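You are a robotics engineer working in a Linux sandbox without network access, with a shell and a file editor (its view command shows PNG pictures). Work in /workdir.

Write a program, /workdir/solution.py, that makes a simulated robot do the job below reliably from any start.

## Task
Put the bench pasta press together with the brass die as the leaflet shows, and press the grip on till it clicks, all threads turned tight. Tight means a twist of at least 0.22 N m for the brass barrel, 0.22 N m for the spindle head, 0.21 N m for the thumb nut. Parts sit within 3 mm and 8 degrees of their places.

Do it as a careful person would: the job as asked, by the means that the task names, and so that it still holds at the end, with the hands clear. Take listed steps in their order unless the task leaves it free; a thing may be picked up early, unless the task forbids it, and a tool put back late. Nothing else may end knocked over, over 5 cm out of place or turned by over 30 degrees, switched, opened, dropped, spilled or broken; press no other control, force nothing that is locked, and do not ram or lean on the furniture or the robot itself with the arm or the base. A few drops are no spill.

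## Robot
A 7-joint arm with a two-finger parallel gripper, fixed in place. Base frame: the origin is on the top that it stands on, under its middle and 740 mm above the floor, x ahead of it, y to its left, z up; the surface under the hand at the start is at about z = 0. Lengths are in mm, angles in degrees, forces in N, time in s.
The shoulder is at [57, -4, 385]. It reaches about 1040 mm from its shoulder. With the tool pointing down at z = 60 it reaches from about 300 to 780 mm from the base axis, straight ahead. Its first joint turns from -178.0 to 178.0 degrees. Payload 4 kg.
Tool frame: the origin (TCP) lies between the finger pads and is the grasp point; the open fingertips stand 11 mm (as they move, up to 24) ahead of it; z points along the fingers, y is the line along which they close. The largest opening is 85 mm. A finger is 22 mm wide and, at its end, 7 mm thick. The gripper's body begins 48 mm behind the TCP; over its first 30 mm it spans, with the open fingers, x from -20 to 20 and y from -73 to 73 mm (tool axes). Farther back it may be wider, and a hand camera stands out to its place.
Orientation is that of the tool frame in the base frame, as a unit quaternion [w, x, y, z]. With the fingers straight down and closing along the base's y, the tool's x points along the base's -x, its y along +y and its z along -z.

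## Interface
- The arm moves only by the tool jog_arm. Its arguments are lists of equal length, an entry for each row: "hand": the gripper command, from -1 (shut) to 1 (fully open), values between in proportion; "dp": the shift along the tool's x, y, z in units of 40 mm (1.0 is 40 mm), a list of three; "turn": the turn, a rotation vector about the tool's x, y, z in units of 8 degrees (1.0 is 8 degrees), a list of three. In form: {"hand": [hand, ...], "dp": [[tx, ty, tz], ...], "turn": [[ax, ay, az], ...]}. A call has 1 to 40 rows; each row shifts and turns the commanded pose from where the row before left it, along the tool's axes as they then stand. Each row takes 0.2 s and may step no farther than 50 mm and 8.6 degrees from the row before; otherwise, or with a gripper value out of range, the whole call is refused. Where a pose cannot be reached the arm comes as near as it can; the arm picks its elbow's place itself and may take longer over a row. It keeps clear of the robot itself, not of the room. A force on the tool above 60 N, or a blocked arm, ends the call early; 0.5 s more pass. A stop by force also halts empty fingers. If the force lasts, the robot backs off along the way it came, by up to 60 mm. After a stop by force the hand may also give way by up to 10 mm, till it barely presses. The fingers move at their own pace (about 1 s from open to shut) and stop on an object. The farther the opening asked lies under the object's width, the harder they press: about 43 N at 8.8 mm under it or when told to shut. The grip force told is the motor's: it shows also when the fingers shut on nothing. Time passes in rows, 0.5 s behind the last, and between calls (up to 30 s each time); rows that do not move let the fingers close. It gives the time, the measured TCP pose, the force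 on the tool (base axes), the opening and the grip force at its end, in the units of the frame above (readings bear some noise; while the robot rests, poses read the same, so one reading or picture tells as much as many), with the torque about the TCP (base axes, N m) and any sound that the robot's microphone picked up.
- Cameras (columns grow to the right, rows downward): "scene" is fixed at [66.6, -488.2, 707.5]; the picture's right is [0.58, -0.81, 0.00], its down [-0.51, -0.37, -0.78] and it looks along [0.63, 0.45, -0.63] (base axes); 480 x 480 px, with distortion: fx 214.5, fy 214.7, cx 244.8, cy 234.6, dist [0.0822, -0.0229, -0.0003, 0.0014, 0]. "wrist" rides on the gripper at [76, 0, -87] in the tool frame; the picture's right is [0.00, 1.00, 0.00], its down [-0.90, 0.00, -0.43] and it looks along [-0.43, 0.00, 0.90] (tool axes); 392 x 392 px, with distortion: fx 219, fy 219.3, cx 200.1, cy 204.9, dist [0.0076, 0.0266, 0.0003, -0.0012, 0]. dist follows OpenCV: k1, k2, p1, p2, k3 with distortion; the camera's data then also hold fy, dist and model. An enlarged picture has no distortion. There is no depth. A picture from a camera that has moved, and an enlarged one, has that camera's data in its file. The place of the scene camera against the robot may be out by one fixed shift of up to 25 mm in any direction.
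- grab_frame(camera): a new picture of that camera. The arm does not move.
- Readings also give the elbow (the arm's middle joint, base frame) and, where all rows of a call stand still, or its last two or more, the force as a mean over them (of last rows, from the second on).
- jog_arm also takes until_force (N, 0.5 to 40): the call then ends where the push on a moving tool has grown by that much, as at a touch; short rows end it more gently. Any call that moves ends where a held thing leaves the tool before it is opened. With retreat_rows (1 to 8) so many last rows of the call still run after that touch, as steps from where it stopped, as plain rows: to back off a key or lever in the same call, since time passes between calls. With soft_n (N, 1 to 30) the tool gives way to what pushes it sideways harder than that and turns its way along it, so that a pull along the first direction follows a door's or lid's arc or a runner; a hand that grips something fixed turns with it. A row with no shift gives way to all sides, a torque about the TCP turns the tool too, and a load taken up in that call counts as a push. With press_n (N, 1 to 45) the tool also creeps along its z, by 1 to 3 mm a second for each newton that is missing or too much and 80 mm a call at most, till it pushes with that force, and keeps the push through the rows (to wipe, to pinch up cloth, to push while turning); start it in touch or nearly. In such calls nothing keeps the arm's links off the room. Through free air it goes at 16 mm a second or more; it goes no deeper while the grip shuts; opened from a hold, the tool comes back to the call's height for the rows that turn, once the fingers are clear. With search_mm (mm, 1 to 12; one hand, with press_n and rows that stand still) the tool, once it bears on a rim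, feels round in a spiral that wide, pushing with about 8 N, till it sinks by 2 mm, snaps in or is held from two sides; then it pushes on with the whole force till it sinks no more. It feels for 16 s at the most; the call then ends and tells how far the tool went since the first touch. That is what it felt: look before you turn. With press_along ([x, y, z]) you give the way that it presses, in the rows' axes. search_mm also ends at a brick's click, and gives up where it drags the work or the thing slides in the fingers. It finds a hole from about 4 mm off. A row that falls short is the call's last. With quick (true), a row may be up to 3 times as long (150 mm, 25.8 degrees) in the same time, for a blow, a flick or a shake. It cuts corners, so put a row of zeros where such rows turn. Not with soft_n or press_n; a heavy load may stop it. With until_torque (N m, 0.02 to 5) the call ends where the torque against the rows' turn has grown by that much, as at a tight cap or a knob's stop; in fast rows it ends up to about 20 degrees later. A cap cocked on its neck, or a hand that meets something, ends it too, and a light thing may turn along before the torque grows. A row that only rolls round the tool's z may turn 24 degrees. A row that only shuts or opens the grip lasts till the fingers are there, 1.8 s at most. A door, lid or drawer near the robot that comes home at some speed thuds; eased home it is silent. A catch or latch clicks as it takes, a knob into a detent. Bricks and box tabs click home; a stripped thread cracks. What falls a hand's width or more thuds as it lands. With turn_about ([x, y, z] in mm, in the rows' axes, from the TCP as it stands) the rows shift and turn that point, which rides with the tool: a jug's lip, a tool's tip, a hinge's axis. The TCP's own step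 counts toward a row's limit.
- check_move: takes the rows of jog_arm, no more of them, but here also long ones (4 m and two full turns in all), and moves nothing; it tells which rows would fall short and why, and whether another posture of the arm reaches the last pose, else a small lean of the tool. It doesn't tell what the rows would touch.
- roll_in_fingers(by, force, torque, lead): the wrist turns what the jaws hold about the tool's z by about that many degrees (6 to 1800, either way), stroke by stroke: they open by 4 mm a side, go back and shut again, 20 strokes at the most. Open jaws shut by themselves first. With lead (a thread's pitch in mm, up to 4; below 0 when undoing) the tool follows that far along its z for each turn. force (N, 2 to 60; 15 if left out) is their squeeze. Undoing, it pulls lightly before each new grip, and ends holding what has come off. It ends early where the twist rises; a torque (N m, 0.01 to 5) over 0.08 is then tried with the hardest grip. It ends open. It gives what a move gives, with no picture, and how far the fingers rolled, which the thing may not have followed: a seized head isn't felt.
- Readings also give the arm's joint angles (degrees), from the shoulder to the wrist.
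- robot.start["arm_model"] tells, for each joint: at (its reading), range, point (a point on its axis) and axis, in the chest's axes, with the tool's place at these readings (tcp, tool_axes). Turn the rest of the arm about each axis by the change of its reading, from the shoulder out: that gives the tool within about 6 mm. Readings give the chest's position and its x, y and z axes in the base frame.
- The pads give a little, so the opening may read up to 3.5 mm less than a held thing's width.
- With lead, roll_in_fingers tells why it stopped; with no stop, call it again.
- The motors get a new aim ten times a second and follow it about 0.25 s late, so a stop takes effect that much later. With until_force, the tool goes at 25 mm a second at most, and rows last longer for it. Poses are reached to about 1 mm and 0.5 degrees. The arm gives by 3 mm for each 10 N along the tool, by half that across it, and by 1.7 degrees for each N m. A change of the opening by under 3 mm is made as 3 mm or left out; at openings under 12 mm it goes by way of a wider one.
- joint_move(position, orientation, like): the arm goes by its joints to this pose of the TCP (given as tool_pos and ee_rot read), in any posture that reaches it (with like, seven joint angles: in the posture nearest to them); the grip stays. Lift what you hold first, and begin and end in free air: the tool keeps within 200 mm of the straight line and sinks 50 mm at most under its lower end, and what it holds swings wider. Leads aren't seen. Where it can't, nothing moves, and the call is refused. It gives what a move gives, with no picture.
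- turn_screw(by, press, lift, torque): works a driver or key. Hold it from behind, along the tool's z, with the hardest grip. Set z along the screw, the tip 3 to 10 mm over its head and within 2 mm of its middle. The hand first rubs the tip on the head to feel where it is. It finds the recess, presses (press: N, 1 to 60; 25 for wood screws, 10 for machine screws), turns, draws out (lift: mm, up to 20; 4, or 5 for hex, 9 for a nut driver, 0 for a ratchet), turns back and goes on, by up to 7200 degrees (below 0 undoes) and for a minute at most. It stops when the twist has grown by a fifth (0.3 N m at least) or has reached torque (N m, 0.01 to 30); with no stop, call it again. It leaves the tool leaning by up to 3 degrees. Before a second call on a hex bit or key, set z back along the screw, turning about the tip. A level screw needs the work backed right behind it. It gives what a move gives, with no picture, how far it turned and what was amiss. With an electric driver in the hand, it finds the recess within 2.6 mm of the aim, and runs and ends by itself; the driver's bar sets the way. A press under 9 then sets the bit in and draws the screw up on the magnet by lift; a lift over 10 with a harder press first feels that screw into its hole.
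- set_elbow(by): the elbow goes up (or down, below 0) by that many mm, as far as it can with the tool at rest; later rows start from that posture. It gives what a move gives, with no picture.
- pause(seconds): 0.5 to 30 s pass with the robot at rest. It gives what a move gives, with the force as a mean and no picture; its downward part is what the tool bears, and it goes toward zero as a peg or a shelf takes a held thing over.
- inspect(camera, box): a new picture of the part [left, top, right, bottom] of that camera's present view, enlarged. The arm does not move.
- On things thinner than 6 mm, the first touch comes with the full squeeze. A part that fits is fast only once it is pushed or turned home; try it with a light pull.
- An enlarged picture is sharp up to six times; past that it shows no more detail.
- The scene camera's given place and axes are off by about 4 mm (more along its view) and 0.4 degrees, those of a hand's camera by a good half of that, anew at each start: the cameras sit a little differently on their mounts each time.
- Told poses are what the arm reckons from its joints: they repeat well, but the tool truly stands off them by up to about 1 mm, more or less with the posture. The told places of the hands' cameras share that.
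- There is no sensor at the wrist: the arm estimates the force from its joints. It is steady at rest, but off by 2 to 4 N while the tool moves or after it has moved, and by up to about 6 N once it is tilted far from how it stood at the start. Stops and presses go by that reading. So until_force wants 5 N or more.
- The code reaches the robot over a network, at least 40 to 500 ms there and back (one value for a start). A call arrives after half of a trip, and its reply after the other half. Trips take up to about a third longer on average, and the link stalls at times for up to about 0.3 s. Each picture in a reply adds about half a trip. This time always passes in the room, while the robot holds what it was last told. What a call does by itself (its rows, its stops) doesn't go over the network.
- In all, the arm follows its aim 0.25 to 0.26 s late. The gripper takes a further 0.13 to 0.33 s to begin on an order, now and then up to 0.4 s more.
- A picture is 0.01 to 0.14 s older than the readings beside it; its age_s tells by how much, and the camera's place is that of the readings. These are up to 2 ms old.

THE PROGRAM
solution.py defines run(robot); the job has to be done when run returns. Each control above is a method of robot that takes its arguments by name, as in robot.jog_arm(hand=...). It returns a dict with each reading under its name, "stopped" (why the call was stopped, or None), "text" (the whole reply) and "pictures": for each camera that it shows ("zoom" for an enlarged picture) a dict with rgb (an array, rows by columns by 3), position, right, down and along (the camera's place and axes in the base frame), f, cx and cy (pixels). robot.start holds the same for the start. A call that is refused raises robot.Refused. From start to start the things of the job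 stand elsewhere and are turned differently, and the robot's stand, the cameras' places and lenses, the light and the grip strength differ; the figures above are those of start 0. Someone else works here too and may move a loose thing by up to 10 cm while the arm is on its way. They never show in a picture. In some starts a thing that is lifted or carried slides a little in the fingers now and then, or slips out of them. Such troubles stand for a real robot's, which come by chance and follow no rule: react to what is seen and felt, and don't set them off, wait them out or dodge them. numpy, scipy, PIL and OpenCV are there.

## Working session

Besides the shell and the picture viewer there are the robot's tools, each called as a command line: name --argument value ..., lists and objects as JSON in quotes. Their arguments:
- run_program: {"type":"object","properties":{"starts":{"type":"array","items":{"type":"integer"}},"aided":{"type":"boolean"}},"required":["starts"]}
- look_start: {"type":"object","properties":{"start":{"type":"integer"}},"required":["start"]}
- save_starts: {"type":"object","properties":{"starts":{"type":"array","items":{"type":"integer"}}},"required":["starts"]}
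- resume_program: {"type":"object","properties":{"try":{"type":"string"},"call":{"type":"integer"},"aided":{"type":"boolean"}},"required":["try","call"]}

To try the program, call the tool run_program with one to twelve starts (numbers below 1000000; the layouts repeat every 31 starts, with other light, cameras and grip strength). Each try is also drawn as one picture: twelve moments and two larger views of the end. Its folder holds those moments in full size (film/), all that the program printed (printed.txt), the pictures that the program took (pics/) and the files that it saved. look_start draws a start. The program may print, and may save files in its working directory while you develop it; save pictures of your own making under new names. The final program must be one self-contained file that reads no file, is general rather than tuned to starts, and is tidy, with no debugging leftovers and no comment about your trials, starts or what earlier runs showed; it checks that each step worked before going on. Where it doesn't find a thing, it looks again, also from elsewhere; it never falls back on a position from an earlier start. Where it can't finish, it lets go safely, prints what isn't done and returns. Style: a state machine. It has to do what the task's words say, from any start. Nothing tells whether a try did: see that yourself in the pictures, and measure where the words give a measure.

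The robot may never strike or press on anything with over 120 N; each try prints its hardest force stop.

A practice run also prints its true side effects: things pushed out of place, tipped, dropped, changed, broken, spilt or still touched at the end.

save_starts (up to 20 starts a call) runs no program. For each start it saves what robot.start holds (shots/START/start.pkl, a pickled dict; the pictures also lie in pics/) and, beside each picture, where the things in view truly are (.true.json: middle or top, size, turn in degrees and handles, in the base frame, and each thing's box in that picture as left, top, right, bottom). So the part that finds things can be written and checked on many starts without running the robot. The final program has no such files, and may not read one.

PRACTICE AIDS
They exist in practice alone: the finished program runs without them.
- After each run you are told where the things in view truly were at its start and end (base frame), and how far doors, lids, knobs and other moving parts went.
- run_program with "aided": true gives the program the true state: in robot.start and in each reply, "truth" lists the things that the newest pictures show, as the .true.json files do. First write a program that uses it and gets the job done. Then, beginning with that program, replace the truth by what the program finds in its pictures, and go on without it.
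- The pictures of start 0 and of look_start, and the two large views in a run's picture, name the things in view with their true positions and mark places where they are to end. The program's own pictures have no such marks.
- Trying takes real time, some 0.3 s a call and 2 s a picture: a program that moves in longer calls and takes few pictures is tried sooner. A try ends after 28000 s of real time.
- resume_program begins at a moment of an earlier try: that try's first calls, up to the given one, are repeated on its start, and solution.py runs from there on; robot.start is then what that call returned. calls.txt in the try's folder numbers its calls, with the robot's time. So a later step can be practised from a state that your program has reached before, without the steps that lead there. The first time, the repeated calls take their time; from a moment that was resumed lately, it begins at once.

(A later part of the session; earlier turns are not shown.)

```bash
cd /workdir; cat src/60_plan.py src/65_bench.py
```

```text
# ---------------------------------------------------------------- planning grasps

STAND_OFF = 55.0
LIFT = 30.0
DOWN = axes_from(-Z, -X)


@dataclass(eq=False)
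class Hold:
    """The tool's pose in a part's frame, with the width between the pads."""

    tool: np.ndarray
    width: float
    cost: float = 0.0

    def spun(self, angle):
        return Hold(pose(axes=turn(Z, angle)) @ self.tool, self.width, self.cost)

    def depths(self, points):
        """How far inside the outline of the pads some points of the part lie."""
        x, _, z = carry(inverse(self.tool), points).T
        behind = fingertip(self.width) - z
        return np.min([PAD_WIDTH / 2 - np.abs(x), behind, PAD_LENGTH - behind], axis=0)


def hold_at(point, width, bite, pitch=0.0):
    """The hold with a point `bite` behind the fingertips, the tool leaning by `pitch` from the part's axis."""
    axes = turn(Y, pitch) @ DOWN
    return Hold(pose(point - axes[:, 2] * (fingertip(width) - bite), axes), width)


def clear_of_part(shape, holds):
    """Those of some holds of one width in which the hand touches the part with the pads alone."""
    if not holds:
        return []
    part, width = [Thing(shape, pose(Z * 1000))], holds[0].width
    tools = part[0].pose @ np.array([hold.tool for hold in holds])
    free = hand_room(tools, width + 4, part) > 1
    for back in (0, 15, 30):
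        free &= hand_room(tools @ pose(-Z * back), min(width + 12, WIDEST), part) > 3
    return [hold for hold, ok in zip(holds, free) if ok]


def round_holds(shape, seats, balance):
    """The sound holds on a round part; a seat is a stretch (low, high, width) that the pads can bear on."""
    holds = []
    for low, high, width in seats:
        line = np.arange(low + 0.5, high)[:, None] * Z
        for pitch in range(-130, 131, 10):
            for bite in (2, 5, 8, 12, 17):
                found = []
                for height in np.linspace(low + 2, high - 2, max(4, int(high - low) // 4)):
                    hold = hold_at(Z * height, width, bite, pitch)
                    depths = hold.depths(line)
                    contact = line[depths > 0.5, 2]
                    if len(contact) >= 7 and depths.max() >= 4:
                        hold.cost = 12 / len(contact) + 3 / depths.max() + abs(contact.mean() - balance) / 60
                        found.append(hold)
                found = clear_of_part(shape, found)
                if found:
                    holds += dict.fromkeys([min(found, key=lambda hold: hold.cost), found[len(found) // 2], found[-1]])
    return holds


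def crank_holds():
    """The sound holds across the crank's width; near its hole they bear a push best."""
    flank = np.array([(x, 0, z) for x in range(-15, 100, 2) for z in (1, 3, 5, 7, 9)], float)
    holds = []
    for x in (18, 30, 44, 60):
        for pitch in range(-180, 180, 15):
            for bite in (2, 4, 7):
                hold = hold_at(np.array([x, 0, 5]), 24, bite, pitch)
                area = 4 * np.count_nonzero(hold.depths(flank) >= 0)
                for side, doubt in ((0, 0), (180, 0.3)):
                    holds.append(Hold(hold.tool @ pose(axes=turn(Z, side)), 24, 100 / area + x / 50 + doubt))
    return clear_of_part(CRANK, holds)


# For each round part: the stretches that the pads can bear on, and the height of its centre of weight.
SEATS = {
    DIE: ([(6, 17.5, 53)], 10), BARREL: ([(28, 96, 54.8)], 38), PISTON: ([(20, 42, 18), (2, 19, 47)], 25),
    HEAD: ([(17.5, 37.6, 39), (0, 16, 64.8)], 24), NUT: ([(7, 19, 27.6)], 12), GRIP: ([(30, 50, 26.5)], 30)}


@cache
def holds_on(shape):
    """The holds in which a part can be mounted."""
    return crank_holds() if shape is CRANK else round_holds(shape, *SEATS[shape])


@cache
def carrying_holds_on(shape):
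    """The holds in which a part can be moved on the table; the crank can also be taken by its pin."""
    if shape is not CRANK:
        return holds_on(shape)
    on_pin = [Hold(pose(X * CRANK_THROW) @ hold_at(Z * 20, 8, 6, pitch).spun(side).tool, 8, 3 + abs(heading(side)[0]))
              for pitch in (0, -20, 20, -40, 40) for side in range(0, 360, 30)]
    return holds_on(CRANK) + clear_of_part(CRANK, on_pin)


@dataclass
class Reach:
    """A way to take hold of a thing or to let go of it."""

    tool: np.ndarray
    posture: np.ndarray
    opening: float
    cost: float


@dataclass
class Transfer:
    """How a part is taken so that it can be set down again."""

    hold: Hold
    take: Reach
    cost: float


def lean_cost(tools):
    """Nothing for a tool that points down, one for a level one."""
    return (1 + tools[..., 2, 2]) ** 2


def level_jaws(tools, slope):
    return np.abs(tools[..., 2, 1]) < slope


class Planner:
    """Chooses grasps and set-downs that the arm can reach among the things about."""

    def __init__(self, model, things):
        self.model, self.things = model, things

    def reaches(self, tools, width, start):
        """For each tool pose the best Reach from a posture, or None; the hand must be able to back out and to rise."""
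        result = [None] * len(tools)
        live = np.flatnonzero(hand_room(tools, width, []) > 3.5)
        room, opening = np.full(len(live), -np.inf), np.zeros(len(live))
        for wide in np.minimum(width + np.array([22, 11]), WIDEST):
            tight = np.flatnonzero(room < 6)
            at = tools[live[tight]]
            ways = [at, at @ pose(-Z * STAND_OFF / 2), at @ pose(-Z * STAND_OFF), pose(Z * LIFT) @ at]
            free = np.min([hand_room(way, wide, self.things, table=False) for way in ways], axis=0)
            better = (hand_room(at, wide, []) > 3.5) & (free > room[tight] + 1)
            room[tight[better]], opening[tight[better]] = free[better], wide
        live, opening, room = live[room > 2], opening[room > 2], room[room > 2]
        q, index = self.model.postures(tools[live])
        if not len(q):
            return result
        at = tools[live][index]
        strain = self.model.strain(q)
        for way in (at @ pose(-Z * STAND_OFF), pose(Z * LIFT) @ at):
            moved, good = self.model.polish(q, way[:, :3, 3], way[:, :3, :3], 3)
            good &= self.model.margin(moved).min(1) > 4
            strain = np.where(good, np.maximum(strain, self.model.strain(moved)), np.inf)
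        strain[(arm_room(self.model, q, self.things) < 15) | (self_room(self.model, q) < 30)] = np.inf
        cost = strain + 1.5 * np.maximum(1 - room[index] / 14, 0) ** 2 + 0.3 * (opening[index] < width + 15)
        cost += np.abs(q - start).max(1) / 300
        for k in np.argsort(-cost):
            if np.isfinite(cost[k]):
                result[live[index[k]]] = Reach(at[k], q[k], opening[index[k]], cost[k] + lean_cost(at[k]))
        return result

    def take(self, thing, hold, start, shunned):
        """The best way to take a thing with a hold, turned round the thing's axis if it is round; or None."""
        spins = [hold] if thing.shape is CRANK else [hold.spun(angle) for angle in range(0, 360, 15)]
        tools = thing.pose @ np.array([spun.tool for spun in spins])
        usable = np.flatnonzero(level_jaws(tools, 0.45) & (tools[:, 2, 2] < -0.1))
        found = [(spins[k], reach) for k, reach in zip(usable, self.reaches(tools[usable], hold.width, start)) if reach]
        for _, reach in found:
            alike = [np.linalg.norm(reach.tool[:3, 3] - tool[:3, 3]) < 12 and abs(reach.tool[:3, 1] @ tool[:3, 1]) > 0.9
                     for tool in shunned]
            reach.cost += hold.cost + 3 * reach.tool[2, 1] ** 2 + 2 * sum(alike)
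        return min(found, key=lambda entry: entry[1].cost, default=None)

    def set_down(self, hold, goals, start):
        """The best Reach that leaves a held part at one of some poses, or None."""
        tools = goals @ hold.tool
        reaches = self.reaches(tools[level_jaws(tools, 0.2)], hold.width, start)
        return min(filter(None, reaches), key=lambda reach: reach.cost, default=None)

    def transfer(self, thing, holds, goals, start, shunned):
        """The cheapest Transfer found that takes a thing to one of some poses, or None."""
        spins = np.array([pose(axes=turn(Z, angle)) for angle in range(0, 1 if thing.shape is CRANK else 360, 15)])

        def least_lean(poses, hold):
            tools = (poses @ hold.tool).reshape(-1, 4, 4)
            tools = tools[level_jaws(tools, 0.45)]
            tools = tools[np.argsort(lean_cost(tools), kind="stable")[:24:3]]
            free = hand_room(tools, min(hold.width + 11, WIDEST), self.things) > 2
            return lean_cost(tools[free]).min(initial=np.inf)

        bounds = [hold.cost + least_lean(thing.pose @ spins, hold) + least_lean(goals, hold) for hold in holds]
        best = None
        for k in np.argsort(bounds):
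            if bounds[k] >= (best.cost - 0.7 if best else np.inf):
                break
            taken = self.take(thing, holds[k], start, shunned)
            leave = taken and self.set_down(taken[0], goals, taken[1].posture)
            if leave and (best is None or taken[1].cost + leave.cost < best.cost):
                best = Transfer(*taken, taken[1].cost + leave.cost)
        return best


def viewpoints(point, distance, slant):
    """Tool poses whose camera sees a point clear of the fingers, with how far each is from the distance and slant asked."""
    tools, misses = [], []
    for side in range(0, 360, 30):
        for lean in (-50, -38, -25, -12, 0, 12, 25, 38, 50):
            for aside in (2, 13, 24):
                for far in (distance, distance + 70, distance + 160):
                    axes = turn(Z, side) @ turn(Y, aside - lean) @ DOWN
                    eye = point + far * turn(Z, side) @ turn(Y, -lean) @ Z
                    tools.append(pose(eye - axes @ CAMERA_PLACE, axes))
                    misses.append(abs(abs(lean) - slant) / 12 + (far - distance) / 80 + abs(aside - 13) / 60)
    return np.array(tools), np.array(misses)


# ---------------------------------------------------------------- the steps of the leaflet, and what is on the bench

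@dataclass
class Thread:
    """The hold for turning a part, the thread's pitch, and the twist to stop at."""

    hold: Hold
    lead: float
    torque: float


@dataclass
class Step:
    """The heights of a part's underside as it begins to go on, as it is let go, and at home."""

    shape: Shape
    entry: float
    rest: float
    home: float
    thread: Thread = None

    @property
    def slides_home(self):
        return self.rest - self.home > 10


STEPS = [
    Step(DIE, 100, 95.5, 94),
    Step(BARREL, 112, 96, 90, Thread(hold_at(Z * 80, 54.8, 12), 2, 0.42)),
    Step(PISTON, 186, 158, 112),
    Step(HEAD, 186, 179.3, 173.4, Thread(hold_at(Z * 31, 39, 6), 2, 0.42)),
    Step(CRANK, 265.2, 244.3, 244.3),
    Step(NUT, 265.2, 259.6, 254.3, Thread(hold_at(Z * 15, 27.6, 6), 1, 0.33)),
    Step(GRIP, 272.3, 256.3, 254.3)]
STEP_OF = {step.shape: step for step in STEPS}


class Bench:
    """What is known of the things on the bench."""

    def __init__(self):
        self.fixtures = {ROBOT_MOUNT: Thing(ROBOT_MOUNT, np.eye(4))}
        self.mounted = {}
        self.loose = {}
        self.upset = set()

    @property
    def stand(self):
        return self.fixtures[STAND]

    @property
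    def stack(self):
        return [self.stand, *self.mounted.values()]

    def set_stand(self, stand):
        self.fixtures.update({STAND: stand, WALLS: Thing(WALLS, stand.pose)})

    def things(self, without=None):
        everything = [*self.fixtures.values(), *self.mounted.values(), *self.loose.values()]
        return [thing for thing in everything if thing.shape is not without]

    def hiders(self, *without):
        """The things that may stand between the camera and some others."""
        return [thing for thing in self.things(WALLS) if thing.shape not in without]

    def standing(self):
        """The tall things that stay where they are."""
        return self.hiders(REST, *self.loose)

    def on_table(self, point):
        x, y, _ = carry(inverse(self.stand.pose), point)
        return -570 < x < 610 and -400 < y < 400

    def note(self, thing):
        """Takes down where a loose thing is; whatever was thought to be there has gone."""
        self.loose = {shape: other for shape, other in self.loose.items() if np.linalg.norm(other.middle - thing.middle) > 20}
        self.loose[thing.shape] = thing

    def seats(self, shape, height):
        """The poses that a part can have at a height over its place, in sets, the best set first."""
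        place = carry(self.mounted[CRANK].pose, X * CRANK_THROW) if shape is GRIP else self.stand.place
        place = place * [1, 1, 0] + Z * height
        if shape is not CRANK:
            return [np.array([pose(place, turn(Z, yaw)) for yaw in range(0, 360, 15)])]
        shown = bearing(self.stand.pose[:3, 0])
        nearest = shown + wrap(bearing(self.mounted[HEAD].pose[:3, 0]) - shown, 90)
        return [np.array([pose(place, turn(Z, nearest + yaw)) for yaw in yaws]) for yaws in ((0,), (90, 180, 270))]

    def parking(self, part):
        """The poses in which a part could be left on a free piece of the table, in sets, the handiest lie first."""
        grid = carry(self.stand.pose, np.array([(x, y, 0.0) for x in range(-400, 401, 30) for y in range(-310, 141, 30)]))
        room = clearance(grid[:, None] + Z * [[10], [90]], 0.0, self.things(part.shape), 150.0)
        awkward = np.abs(np.linalg.norm(grid, axis=1) - 520) / 3 + np.linalg.norm(grid - part.middle, axis=1) / 15
        spot = grid[np.argmax(room - awkward)]
        sets = []
        for tilt, roll, _ in sorted(LIES[part.shape], key=lambda lie: abs(lie[0]) + abs(lie[1])):
            spins = range(0, 360, 15) if tilt % 180 and part.shape is not CRANK else [0]
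            lies = [resting(part.shape, tilt, roll) @ pose(axes=turn(Z, spin)) for spin in spins]
            sets.append(np.array([pose(spot, turn(Z, yaw)) @ lie for yaw in range(0, 360, 15) for lie in lies]))
        return sets
```

```bash
cd /workdir; sed -n 1,290p src/70_job.py
```

```text
# ---------------------------------------------------------------- moving, looking and handling

HOVER = 12.0
STROKE = 170.0


class Worker:
    """The arm at the bench: what the states of the job do with it."""

    def __init__(self, robot):
        self.arm, self.bench = Arm(robot), Bench()
        self.model = self.arm.model
        self.held, self.held_width = None, 0.0

    # ---- moving

    def router(self):
        return Router(self.model, self.bench.things(), round(self.arm.opening), self.held)

    def travel(self, postures, costs):
        """Goes to the cheapest of some postures to which a way is free; gives its index."""
        router = self.router()
        for k in np.argsort(costs)[:8]:
            for _ in range(3):
                stops = np.isfinite(costs[k]) and router.route(self.arm.joints, postures[k])
                if not stops:
                    break
                if self.arm.follow(stops):
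                    return k
        raise Setback("there is no free way for the arm")

    def go_near(self, tool, posture):
        """Goes to a tool pose in a posture like the given one, or else in any."""
        alike, good = self.model.polish(posture[None], tool[None, :3, 3], tool[None, :3, :3], 6)
        q = np.vstack([alike[good], self.model.postures(tool)[0]])
        self.travel(q, np.abs(q - posture).max(1))

    def go_above(self, point, wrist):
        """Goes with the tool pointing down to a point, with the last joint at a given angle."""
        q, _ = self.model.postures(pose(point, axes_from(-Z, point)))
        costs = self.model.strain(q)
        q[:, 6] = wrist
        self.travel(q, costs)

    def clear_away(self, far=60.0):
        """Moves the hand in a straight line into the freest space above or behind it."""
        router, tool = self.router(), self.arm.aim
        ways = [Z, -tool[:3, 2], *(unit(heading(side) + Z * rise) for rise in (2, 0.6) for side in range(0, 360, 45))]
        lines = np.array([[pose(way * s) @ tool for s in np.linspace(0, far, 9)[1:]] for way in ways])
        rooms = np.minimum(router.tool_room(lines.reshape(-1, 4, 4)), 12).reshape(len(ways), -1)
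        q, good = self.model.polish(np.tile(self.arm.joints, (len(ways), 1)), lines[:, -1, :3, 3], lines[:, -1, :3, :3], 6)
        good &= self.model.margin(q).min(1) > 2
        merits = rooms.min(1) + rooms.mean(1) + 12 * np.array(ways)[:, 2] + 100 * good
        return self.arm.glide(lines[np.argmax(merits), -1], 60)

    def back_out(self, opening):
        """Opens the fingers and draws them straight back."""
        self.arm.set_opening(opening)
        self.held = None
        self.arm.glide(self.arm.aim @ pose(-Z * STAND_OFF))

    # ---- looking

    def look_at(self, subject, distance, slant, earlier=()):
        """Goes where the camera has a clear sight of a thing, from another side than in the earlier views."""
        tools, misses = viewpoints(subject.middle, distance, slant)
        eyes = tools[:, :3, :3] @ CAMERA_PLACE + tools[:, :3, 3]
        for view in earlier:
            misses += 3 * (unit(eyes - subject.middle) @ unit(view.eye - subject.middle) > 0.92)
        router = self.router()
        free = np.flatnonzero(router.tool_room(tools) > router.ROOM)
        q, index = self.model.postures(tools[free], (0, -25, 25))
        index = free[index]
        marks = carry(subject.pose, subject.shape.corners[::len(subject.shape.corners) // 25 + 1])
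        hiders = self.bench.hiders(subject.shape)
        hidden = cache(lambda eye: 1 - in_sight(marks, np.array(eye), hiders, 6).mean())
        costs = misses[index] + self.model.effort(q, self.arm.joints) + [5 * hidden(tuple(eye)) for eye in eyes[index].round()]
        costs[np.minimum(arm_room(self.model, q, router.things), self_room(self.model, q)) < router.ROOM] = np.inf
        self.travel(q, costs)

    def picture_of(self, thing):
        return self.arm.picture(thing.middle, 1.1 * thing.shape.radius + 12)

    def sweep(self, found, centre=None, radius=np.inf):
        """Looks closely at what could be loose things in the camera's view; `found` has the evidence for those seen so far."""
        bench, view = self.bench, self.arm.picture()
        shapes = [shape for shape in LIES if shape not in bench.mounted]
        known = lambda: [bench.loose[shape] for shape in found if shape in bench.loose]
        points = [point for point in likely_parts(view, bench.standing() + known())
                  if bench.on_table(point) and (centre is None or math.dist(point[:2], centre[:2]) < radius)]
        for point in points[:14]:
            if view.shows(view.project(point[None]), view.cover(known(), 3))[0]:
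                close = self.arm.picture(point, 85)
                close.blocked |= close.cover(bench.standing(), 4)
                thing, result = recognise(close, point, shapes, bench.upset) or (None, None)
                log('spot',close.n,point,thing and (thing.shape.name,thing.middle,round(result.score,2),round(result.evidence)))  #D
                if thing and result.evidence > found.get(thing.shape, 0):
                    found[thing.shape] = result.evidence
                    bench.note(thing)
        return view

    def sight_stack(self, view, point, things):
        """The shift that takes a point on some mounted things to where the view shows it."""
        hiders = self.bench.hiders(*(thing.shape for thing in things)) + ([self.in_hand] if self.held else [])
        result = fit(things, [view], pose(point), [2, 2, 0.3, 0, 0, 0], 2, hiders)
        note('stack',view,things,result,result.motion[:3,3])  #D
        if result.score < 0.3:
            raise Setback(f"the {things[-1].shape.name} doesn't show where it should be")
        return result.motion[:3, 3] * [1, 1, 0]

    def sight_square(self, views):
        """Measures how the spindle head is turned, from its square."""
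        head, tries = self.bench.mounted[HEAD], []
        head = head.moved(pose(self.sight_stack(views[-1], carry(head.pose, SQUARE.middle), [head])))
        for yaw in range(0, 90, 10):
            square = Thing(SQUARE, pose(head.place, turn(Z, yaw)))
            result = fit([square], views, pose(square.middle), [0.4, 0.4, 0.4, 0, 0, 5], 0.7, [head])
            tries.append((result.score, bearing(square.moved(result.motion).pose[:3, 0])))
        log('square',np.round(np.array(tries)*[100,1]).astype(int).tolist(),'stand',round(bearing(self.bench.stand.pose[:3,0]),1))  #D
        self.bench.mounted[HEAD].pose[:3, :3] = turn(Z, max(tries)[1])

    # ---- handling

    @property
    def in_hand(self):
        return self.held.moved(self.arm.tool)

    @property
    def hold(self):
        return Hold(inverse(self.held.pose), self.held_width)

    def holding(self):
        return -4.5 < self.arm.opening - self.held_width < 3

    def measure_held(self, view=None):
        """Measures how the held part sits in the fingers; it may have slid, or swivelled between the pads."""
        if not self.holding():
            raise Setback(f"the {self.held.shape.name} has left the fingers")
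        tool, part = self.arm.tool, self.in_hand
        view, pads = view or self.picture_of(part), tool @ pose(Z * (fingertip(self.held_width) - 8))

        def merit_from(slide, swivel, give):
            start = part.moved(about(pads[:3, 3], turn(tool[:3, 1], swivel)) @ pose(part.axis * slide))
            result = fit([start], [view], pads, [give, 0.7, give, 1, 4, 1.5], give, self.bench.hiders())
            seen = start.moved(result.motion)
            far, wide = gap(pads, seen.pose @ inverse(part.pose) @ pads)
            return result.score - 0.015 * far - 0.006 * wide, result.score, seen

        tries = [merit_from(0, swivel, give) for swivel, give in ((0, 2), (0, 5), (-12, 3), (12, 3))]
        if max(entry[0] for entry in tries) < 0.45:
            tries += [merit_from(slide, swivel, 4) for slide in (0, -9, 9, -18, 18) for swivel in (0, -14, 14, -30, 30)]
        _, score, seen = max(tries, key=lambda entry: entry[0])
        note('held',view,[seen],Fit(None,None,score),[round(t[1],2) for t in tries[:4]],len(tries),np.array(gap(pads, seen.pose @ inverse(part.pose) @ pads)),seen.place)  #D
        if score < 0.35:
            raise Setback(f"the {part.shape.name} doesn't show in the fingers")
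        self.held = seen.moved(inverse(tool))

    def bring_over(self, goal_sets, rise):
        """Brings the held part to a height over the best of some poses; gives the Reach for that pose."""
        planner = Planner(self.model, self.bench.things())
        reach = next(filter(None, (planner.set_down(self.hold, goals, self.arm.joints) for goals in goal_sets)), None)
        if reach is None:
            raise Setback(f"the {self.held.shape.name} can't be set down as it is held")
        self.go_near(pose(Z * rise) @ reach.tool, reach.posture)
        return reach

    def surround(self, part, ahead):
        """Puts the open fingers round a threaded part from above, with room to turn it by an angle; gives their pose."""
        arm, hold = self.arm, STEP_OF[part.shape].thread.hold
        arm.set_opening(hold.width + 16)
        tools = np.array([part.pose @ hold.spun(angle).tool for angle in range(0, 360, 30)])
        q, index = self.model.postures(pose(Z * (part.shape.height + 55 - hold.tool[2, 3])) @ tools)
        grasp = tools[index[self.travel(q, self.model.strain(q) + np.abs(q[:, 6] - ahead / 2) / 30)]]
        grasp = pose(self.sight_stack(self.picture_of(part), part.middle, [part])) @ grasp
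        if arm.glide(grasp, 25, until_force=12):
            raise Setback(f"the fingers met something on their way round the {part.shape.name}")
        return grasp

    def reseat(self, part, grasp, angle):
        """Lifts a part just off its thread, turns it by an angle and sets it down again; gives the tool's new pose."""
        arm, hold = self.arm, STEP_OF[part.shape].thread.hold
        turned = grasp @ pose(axes=turn(Z, -angle))
        arm.set_opening(hold.width - 12)
        if not arm.glide(pose(Z * 5) @ grasp, 10, until_force=14):
            arm.glide(pose(Z * 5) @ turned)
            arm.glide(pose(-Z * 1.5) @ turned, 10, until_force=8)
            grasp = turned
        arm.set_opening(hold.width + 16)
        return grasp

    def screw(self, part, preset=0.0):
        """Turns a threaded part, first set anew by an angle, till the twist has stopped two strokes in a row."""
        arm, step = self.arm, STEP_OF[part.shape]
        thread = step.thread
        grasp = self.surround(part, STROKE - preset)
        if abs(preset) > 4:
            grasp = self.reseat(part, grasp, preset)
        posture, lowest, stops = arm.joints, step.home + thread.hold.tool[2, 3], 0
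        for _ in range(math.ceil((step.rest - step.home) / thread.lead * 360 / STROKE) + 8):
            stops = stops + 1 if arm.stroke(STROKE, lead=thread.lead, torque=thread.torque) else 0
            if stops == 2:
                break
            grasp[2, 3] = np.clip(arm.tool[2, 3], lowest, max(lowest, grasp[2, 3]))
            arm.rewind(grasp, posture)
        arm.glide(pose(Z * (part.shape.height + 55 - thread.hold.tool[2, 3])) @ arm.aim)
        return stops == 2


# ---------------------------------------------------------------- the job

class State(Enum):
    FIND_STAND = auto()
    CALIBRATE = auto()
    SURVEY = auto()
    LOCATE = auto()
    TAKE = auto()
    PARK = auto()
    MOUNT = auto()
    CHECK = auto()
    FASTEN = auto()
    PRESS = auto()
    RECOVER = auto()
    FINISH = auto()
    GIVE_UP = auto()
    DONE = auto()


class Job(Worker):
    """The state machine: each state has a method of its name that does the work and gives the next state."""

    PATIENCE = 14

    def __init__(self, robot):
        super().__init__(robot)
        self.calibrated = False
        self.checked = True
        self.secured = set()
        self.shunned = []
        self.last_seen = None
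        self.setbacks, self.trouble = Counter(), ""

    def run(self):
        state = State.FIND_STAND
        while state is not State.DONE:
            log('=====',state.name,len(self.bench.mounted),'t',self.arm.reading['t'],'call',COUNT[0]); checkpoint(self,state)  #D
            try:
                state = getattr(self, state.name.lower())()
            except Setback as setback:
                log('SETBACK',setback); print(round(self.arm.reading['t']),COUNT[0],state.name,setback)  #D
                self.trouble = str(setback)
                self.setbacks[len(self.secured)] += 1
                state = State.RECOVER if self.setbacks[len(self.secured)] <= self.PATIENCE else State.GIVE_UP

    @property
    def step(self):
        """The step whose part goes on next."""
        return STEPS[len(self.bench.mounted)]

    def next_task(self):
        """The state that carries the job on from how things stand."""
        if STAND not in self.bench.fixtures:
            return State.FIND_STAND
        if not self.calibrated:
            return State.CALIBRATE
        top = self.bench.stack[-1].shape
        if top is not STAND and not self.checked:
            return State.CHECK
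        if top is not STAND and top not in self.secured:
            return State.PRESS if top is GRIP else State.FASTEN
        if top is GRIP:
            return State.FINISH
        return State.LOCATE if self.step.shape in self.bench.loose else State.SURVEY

    def presume_mounted(self, part_pose=None):
        """Counts the next part as let go on the press, which has yet to be checked."""
        step = self.step
        height = step.rest if step.thread or step.shape is GRIP else step.home
        seat = self.bench.seats(step.shape, height)[0][0]
        self.bench.loose.pop(step.shape, None)
        self.bench.mounted[step.shape] = Thing(step.shape, seat if part_pose is None else pose(seat[:3, 3], part_pose[:3, :3]))
        self.checked = False

    def find_stand(self):
        """Looks for the stand from where the hand is, then all round from higher up, then from either side."""
        start = self.arm.tool[:3, 3] * [1, 1, 0]
        stations = [(turn(Z, side) @ start + Z * 450, wrist) for side in (0, -35, 35) for wrist in (90, -30, -150)]
        for station in [None, *stations]:
            if station:
                self.go_above(*station)
            for point in likely_stands(self.arm.picture()):
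```

```bash
cd /workdir; sed -n 291,600p src/70_job.py
```

```text
                stand = recognise_stand(self.arm.picture(point, 170), point)
                if stand:
                    self.bench.set_stand(stand)
                    return State.CALIBRATE
        raise Setback("the stand is nowhere to be seen")

    def calibrate(self):
        """Measures the stand, and with it how the camera sits on the hand, from five sides."""
        stand, side, views = self.bench.stand, np.copysign(1, self.arm.joints[6]), []
        for height, wrist in ((470, 135), (470, -15), (170, -15), (170, -135), (170, 105)):
            self.go_above(stand.place + Z * height, side * wrist)
            views.append(self.arm.picture(stand.place + Z * 95, 55 if height < 200 else 70))
        result = fit([stand], views, pose(stand.place + Z * 90), [8, 8, 0, 0, 0, 3], 5, camera_slack=(3, 0.4))
        note('cal',views[-1],[stand.moved(result.motion)],result,result.camera[:3,3],stand.moved(result.motion).place)  #D
        if result.score < 0.4:
            del self.bench.fixtures[STAND]
            raise Setback("what looked like the stand doesn't measure like it")
        self.arm.mount_error = self.arm.mount_error @ result.camera
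        self.bench.set_stand(stand.moved(result.motion))
        self.calibrated = True
        return State.SURVEY

    def survey(self):
        """Looks over the table for the loose things, from more and more places till the next part is found."""
        arm, bench, shape = self.arm, self.bench, self.step.shape
        stand, found = bench.stand, {}
        if self.last_seen is not None:
            self.look_at(Thing(shape, pose(self.last_seen * [1, 1, 0])), 380, 0)
            self.sweep(found, self.last_seen, 300)
        if shape not in found:
            for side in (0, 120, 240):
                q, _ = self.model.postures([pose(stand.place + Z * 470, stand.pose[:3, :3] @ turn(Z, side + 90 + off) @ DOWN)
                                            for off in (-15, 0, 15)])
                self.travel(q, self.model.effort(q, arm.joints))
                if LEAFLET not in bench.fixtures:
                    bench.fixtures[LEAFLET] = recognise_leaflet([arm.picture()], stand)
                    note('leaflet',SEEN[-1],[bench.fixtures[LEAFLET]],Fit(None,None),bench.fixtures[LEAFLET].middle)  #D
                self.sweep(found)
        for x, y in ((0, -60), (-260, -180), (260, -180), (260, 120), (-260, 120), (0, 150), (-450, 0), (450, 0)):
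            if shape not in found:
                bench.upset.add(shape)
                self.look_at(Thing(shape, stand.pose @ pose((x, y, 0))), 380, 25)
                self.sweep(found)
        if shape in found:
            return State.LOCATE
        self.presume_mounted()
        raise Setback(f"the {shape.name} is nowhere on the table")

    def locate(self):
        """Measures the next part and its neighbours where they lie, from above and from one side."""
        arm, bench, shape = self.arm, self.bench, self.step.shape
        part = bench.loose[shape]
        if part.middle[2] > 70:
            self.presume_mounted()
            return State.CHECK
        self.look_at(part, 290, 10)
        found, self.last_seen = {}, part.middle
        self.sweep(found, part.middle, 150)
        if shape not in found:
            del bench.loose[shape]
            raise Setback(f"the {shape.name} is no longer where it was")
        part = bench.loose[shape]
        if REST not in bench.fixtures or shape is CRANK:
            rest = recognise_rest(arm.picture(part.middle, 140), part.middle, bench.hiders(REST))
            bench.fixtures.update({REST: rest} if rest else {})
            if rest: note('rest',SEEN[-1],[rest],Fit(None,None),rest.middle)  #D
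        views = [self.picture_of(part)]
        self.look_at(part, 200, 35, views)
        views.append(self.picture_of(part))
        part, result = refine(part, views, bench.hiders(shape, REST))
        for v in views: note('refine',v,[part],result,part.middle,round(angle_between(part.axis,Z)))  #D
        if result.score < 0.42:
            raise Setback(f"the {shape.name} doesn't show in the same place from both sides")
        bench.loose[shape] = part
        return State.TAKE

    def take(self):
        """Takes the next part in a hold in which it can be mounted, or else in one in which it can be laid better."""
        arm, bench, shape = self.arm, self.bench, self.step.shape
        part = bench.loose[shape]
        if shape is not CRANK and abs(part.axis[2]) < 0.9:
            part = Thing(shape, pose(part.place, axes_from(part.axis, Z)))
        planner = Planner(self.model, bench.things(shape))
        seats = bench.seats(shape, self.step.rest)
        options = [(State.MOUNT, holds_on(shape), seats[0])]
        options += [(State.PARK, carrying_holds_on(shape), goals) for goals in bench.parking(part)]
        options.insert(1 if shape in bench.upset else len(options), (State.MOUNT, holds_on(shape), seats[-1]))
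        for then, holds, goals in options:
            transfer = planner.transfer(part, holds, goals, arm.joints, self.shunned)
            if transfer:
                break
        else:
            raise Setback(f"the {shape.name} can't be reached")
        hold, reach = transfer.hold, transfer.take
        log('plan',then.name,round(transfer.cost,1),'w',hold.width,'open',reach.opening,'lean',round(angle_between(reach.tool[:3,2],-Z)),'pitch',round(angle_between(hold.tool[:3,2],-Z)),hold.tool[:3,3],round(hold.cost,1))  #D
        arm.set_opening(reach.opening)
        self.go_near(reach.tool @ pose(-Z * STAND_OFF), reach.posture)
        grasp = self.confirm_place(part) @ reach.tool
        arm.glide(grasp @ pose(-Z * STAND_OFF * 0.7))
        arm.glide(grasp, 25, until_force=10)
        self.held_width = hold.width
        if gap(arm.tool, grasp)[0] < 3.5:
            arm.set_opening(hold.width - 12)
        if not self.holding():
            self.shunned.append(grasp)
            self.back_out(reach.opening)
            raise Setback(f"the fingers did not get hold of the {shape.name}")
        self.held = Thing(shape, inverse(hold.tool))
        del bench.loose[shape]
        arm.glide(pose(Z * 10) @ arm.aim, 50)
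        self.clear_away()
        self.measure_held()
        return then

    def confirm_place(self, part):
        """Looks at a part once more before the fingers go in; gives the small motion that it is off by."""
        view, hiders = self.picture_of(part), self.bench.hiders(part.shape, REST)
        result = fit([part], [view], pose(part.middle), [1.5, 1.5, 1, 0, 0, 2], 3, hiders)
        other, other_fit = recognise(view, part.middle, [part.shape], self.bench.upset) or (part, result)
        note('confirm',view,[part.moved(result.motion)],result,carry(result.motion,part.middle)-part.middle,other.middle-part.middle,round(other_fit.score,2))  #D
        moved = math.dist(other.middle, part.middle) > 5 and other_fit.evidence > 1.2 * result.evidence
        if moved or result.score < 0.42 or math.dist(carry(result.motion, part.middle), part.middle) > 5:
            raise Setback(f"the {part.shape.name} has been moved")
        return pose(-Z * result.motion[2, 3]) @ result.motion

    def park(self):
        """Lays the held part on a free piece of the table."""
        arm, bench, shape = self.arm, self.bench, self.held.shape
        reach = self.bring_over(bench.parking(self.in_hand), 25)
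        goal = reach.tool @ self.held.pose
        self.measure_held()
        arm.glide(pose(Z * 12) @ goal @ self.hold.tool)
        arm.glide(pose(-Z * 4) @ goal @ self.hold.tool, 12, until_force=6)
        if not self.holding():
            raise Setback(f"the {shape.name} has left the fingers")
        bench.loose[shape] = Thing(shape, goal)
        bench.upset.add(shape)
        self.back_out(reach.opening)
        self.setbacks[len(self.secured)] += 1
        return State.LOCATE if self.setbacks[len(self.secured)] <= self.PATIENCE else State.GIVE_UP

    def mount(self):
        """Sets the held part on the press; it is let go only when it has gone all the way on."""
        arm, bench, step = self.arm, self.bench, self.step
        rise = step.entry + HOVER - step.rest
        reach = self.bring_over(bench.seats(step.shape, step.rest), rise)
        seat = reach.tool @ self.held.pose
        mouth = seat[:3, 3] + Z * (step.entry - step.rest)
        below = [bench.mounted[CRANK]] if step.shape is GRIP else bench.stack[-2:]
        for _ in range(3):
            view = arm.picture(mouth + Z * (HOVER / 2 + step.shape.height / 4), max(45, 1.3 * step.shape.radius))
            self.measure_held(view)
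            goal = pose(self.sight_stack(view, mouth, below)) @ seat @ self.hold.tool
            far, wide = gap(arm.tool @ self.held.pose, pose(Z * rise) @ goal @ self.held.pose)
            log('off',round(far,1),round(wide,1))  #D
            if far < 3 and wide < 2.5:
                break
            arm.glide(pose(Z * rise) @ goal, 25, until_force=12)
        arm.heard = ""
        stopped = arm.glide(pose(Z * (rise - HOVER + 4)) @ goal, 25, until_force=10)
        if not stopped:
            arm.glide(pose(-Z * (0 if step.slides_home else 3)) @ goal, 12, until_force=8)
        log('depth',self.in_hand.place[2]-step.rest)  #D
        if self.holding() and self.in_hand.place[2] > step.rest + 2.3:
            arm.jog(np.zeros((4, 6)), press_n=11, search_mm=3, press_along=(-arm.tool[2, :3]).tolist())
            log('depth after search',self.in_hand.place[2]-step.rest)  #D
            if step.slides_home and self.in_hand.place[2] < step.entry - 10:
                arm.glide(pose(Z * (step.rest - self.in_hand.place[2])) @ arm.aim, 25, until_force=8)
        self.measure_held()
        if self.in_hand.place[2] > step.rest + (10 if step.slides_home else 3.2):
            arm.glide(pose(Z * (step.entry + HOVER - self.in_hand.place[2])) @ arm.aim, 30)
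            raise Setback(f"the {step.shape.name} did not go on")
        self.presume_mounted(seat)
        self.back_out(reach.opening)
        return State.CHECK

    def check(self):
        """Looks whether the top part of the press sits in its place."""
        bench, views = self.bench, []
        part = bench.stack[-1]
        shape, step = part.shape, STEP_OF[part.shape]
        for _ in range(3):
            self.look_at(part, 170, 10 if shape is PISTON else 35, views)
            views.append(self.picture_of(part))
            seen, result = measure_mounted(part, views, bench.hiders(shape))
            off, lean = seen.place - part.place, angle_between(seen.axis, Z)
            note('check',views[-1],[seen],result,off,round(lean,1),round(wrap(bearing(seen.pose[:3,0])-bearing(part.pose[:3,0])),1))  #D
            if result.score > 0.4 and np.hypot(*off[:2]) < 3 and -step.rest + step.home - 3 < off[2] < 2.5 and lean < 11:
                if shape is HEAD:
                    self.sight_square([self.arm.picture(carry(part.pose, SQUARE.middle), 22)])
                if shape is CRANK:
                    part.pose[:3, :3] = seen.pose[:3, :3]
                if shape is NUT and NUT in self.secured:
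                    self.sight_crank()
                if step.thread is None and shape is not GRIP:
                    self.secured.add(shape)
                self.checked, self.shunned, self.last_seen = True, [], None
                return self.next_task()
        del bench.mounted[shape]
        self.secured.discard(shape)
        bench.upset.add(shape)
        if result.score > 0.5:
            bench.loose[shape], self.checked = seen, True
            self.setbacks[len(self.secured)] += 1
            return State.TAKE
        self.last_seen = part.middle
        raise Setback(f"the {shape.name} is not on the press")

    def sight_crank(self):
        """Measures which way the crank points now that the nut holds it level."""
        crank = self.bench.mounted[CRANK]
        crank.pose[:3, :3] = axes_from(Z, crank.pose[:3, 0])
        view = self.picture_of(crank)
        result = fit([crank], [view], crank.pose, [1, 1, 0.5, 0, 0, 6], 5, self.bench.hiders(CRANK))
        crank.pose[:3, :3] = result.motion[:3, :3] @ crank.pose[:3, :3]
        note('crank',view,[crank],result,round(wrap(bearing(crank.pose[:3,0])-bearing(self.bench.stand.pose[:3,0])),1))  #D

    def fasten(self):
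        """Screws the top part tight. The head takes whole turns, so it is first set as the crank is to point."""
        part, preset = self.bench.stack[-1], 0.0
        if part.shape is HEAD:
            preset = wrap(bearing(self.bench.stand.pose[:3, 0]) - bearing(part.pose[:3, 0]), 90)
            log('preset',preset)  #D
        self.checked = False
        if not self.screw(part, preset):
            raise Setback(f"the {part.shape.name} did not come tight")
        part.pose[2, 3] = STEP_OF[part.shape].home
        self.secured.add(part.shape)
        return State.CHECK

    def press(self):
        """Presses the grip on with the shut fingers till it clicks, then makes sure that the threads are still tight."""
        arm, grip = self.arm, self.bench.mounted[GRIP]
        clicked = lambda: "snap" in arm.heard or "click" in arm.heard
        self.checked = False
        if not clicked():
            arm.set_opening(0)
            touch = grip.place + Z * (GRIP.height + fingertip(0))
            q, _ = self.model.postures([pose(touch + Z * 30, turn(Z, side) @ DOWN) for side in range(0, 360, 30)])
            self.travel(q, self.model.effort(q, arm.joints))
            above = pose(touch + self.sight_stack(self.picture_of(grip), grip.middle, [grip]) + Z * 8, arm.aim[:3, :3])
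            arm.glide(above)
            if not arm.glide(pose(-Z * 18) @ above, 10, until_force=6):
                raise Setback("the fingers did not meet the grip")
            for push in (12, 20, 28, 36, 45):
                if not clicked():
                    arm.jog(np.zeros((6, 6)), press_n=push)
            if not clicked():
                arm.glide(pose(-Z * 2.5) @ arm.aim, 5)
            arm.glide(pose(Z * 30) @ above, 40)
            if not clicked():
                raise Setback("the grip did not click")
        grip.pose[2, 3] = STEP_OF[GRIP].home
        if not self.screw(self.bench.mounted[NUT]):
            raise Setback("the threads did not come tight again")
        self.secured.add(GRIP)
        return State.CHECK

    def recover(self):
        """Finds out whether the hand still holds its part, and gets it clear of things."""
        arm = self.arm
        arm.call("pause", seconds=2)
        if self.held and not self.holding():
            part, self.held = self.in_hand, None
            self.bench.upset.add(part.shape)
            self.last_seen, self.checked = part.middle, False
            seat = self.bench.seats(part.shape, 0)[0][0]
            if math.dist(part.place[:2], seat[:2, 3]) < 15 and part.place[2] > 80:
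                self.presume_mounted()
            arm.set_opening(self.held_width + 11)
        if self.router().tool_room(arm.tool[None])[0] < (8 if self.held else 20):
            self.clear_away()
        if self.held:
            return State.MOUNT if self.setbacks[len(self.secured)] % 3 and self.held_width > 10 else State.PARK
        return self.next_task()

    def finish(self):
        self.clear_away()
        print("The press is together: its threads are tight and the grip has clicked on.")
        return State.DONE

    def give_up(self):
        """Lays down what the hand holds, gets clear, and tells what is not done."""
        with suppress(Setback):
            if self.held and self.holding():
                self.park()
        with suppress(Setback):
            self.clear_away()
        missing = [step.shape.name for step in STEPS if step.shape not in self.secured]
        print(f"Not done: {', '.join(missing)}; {self.trouble}.")
        return State.DONE


def run(robot):
    Job(robot).run()
```

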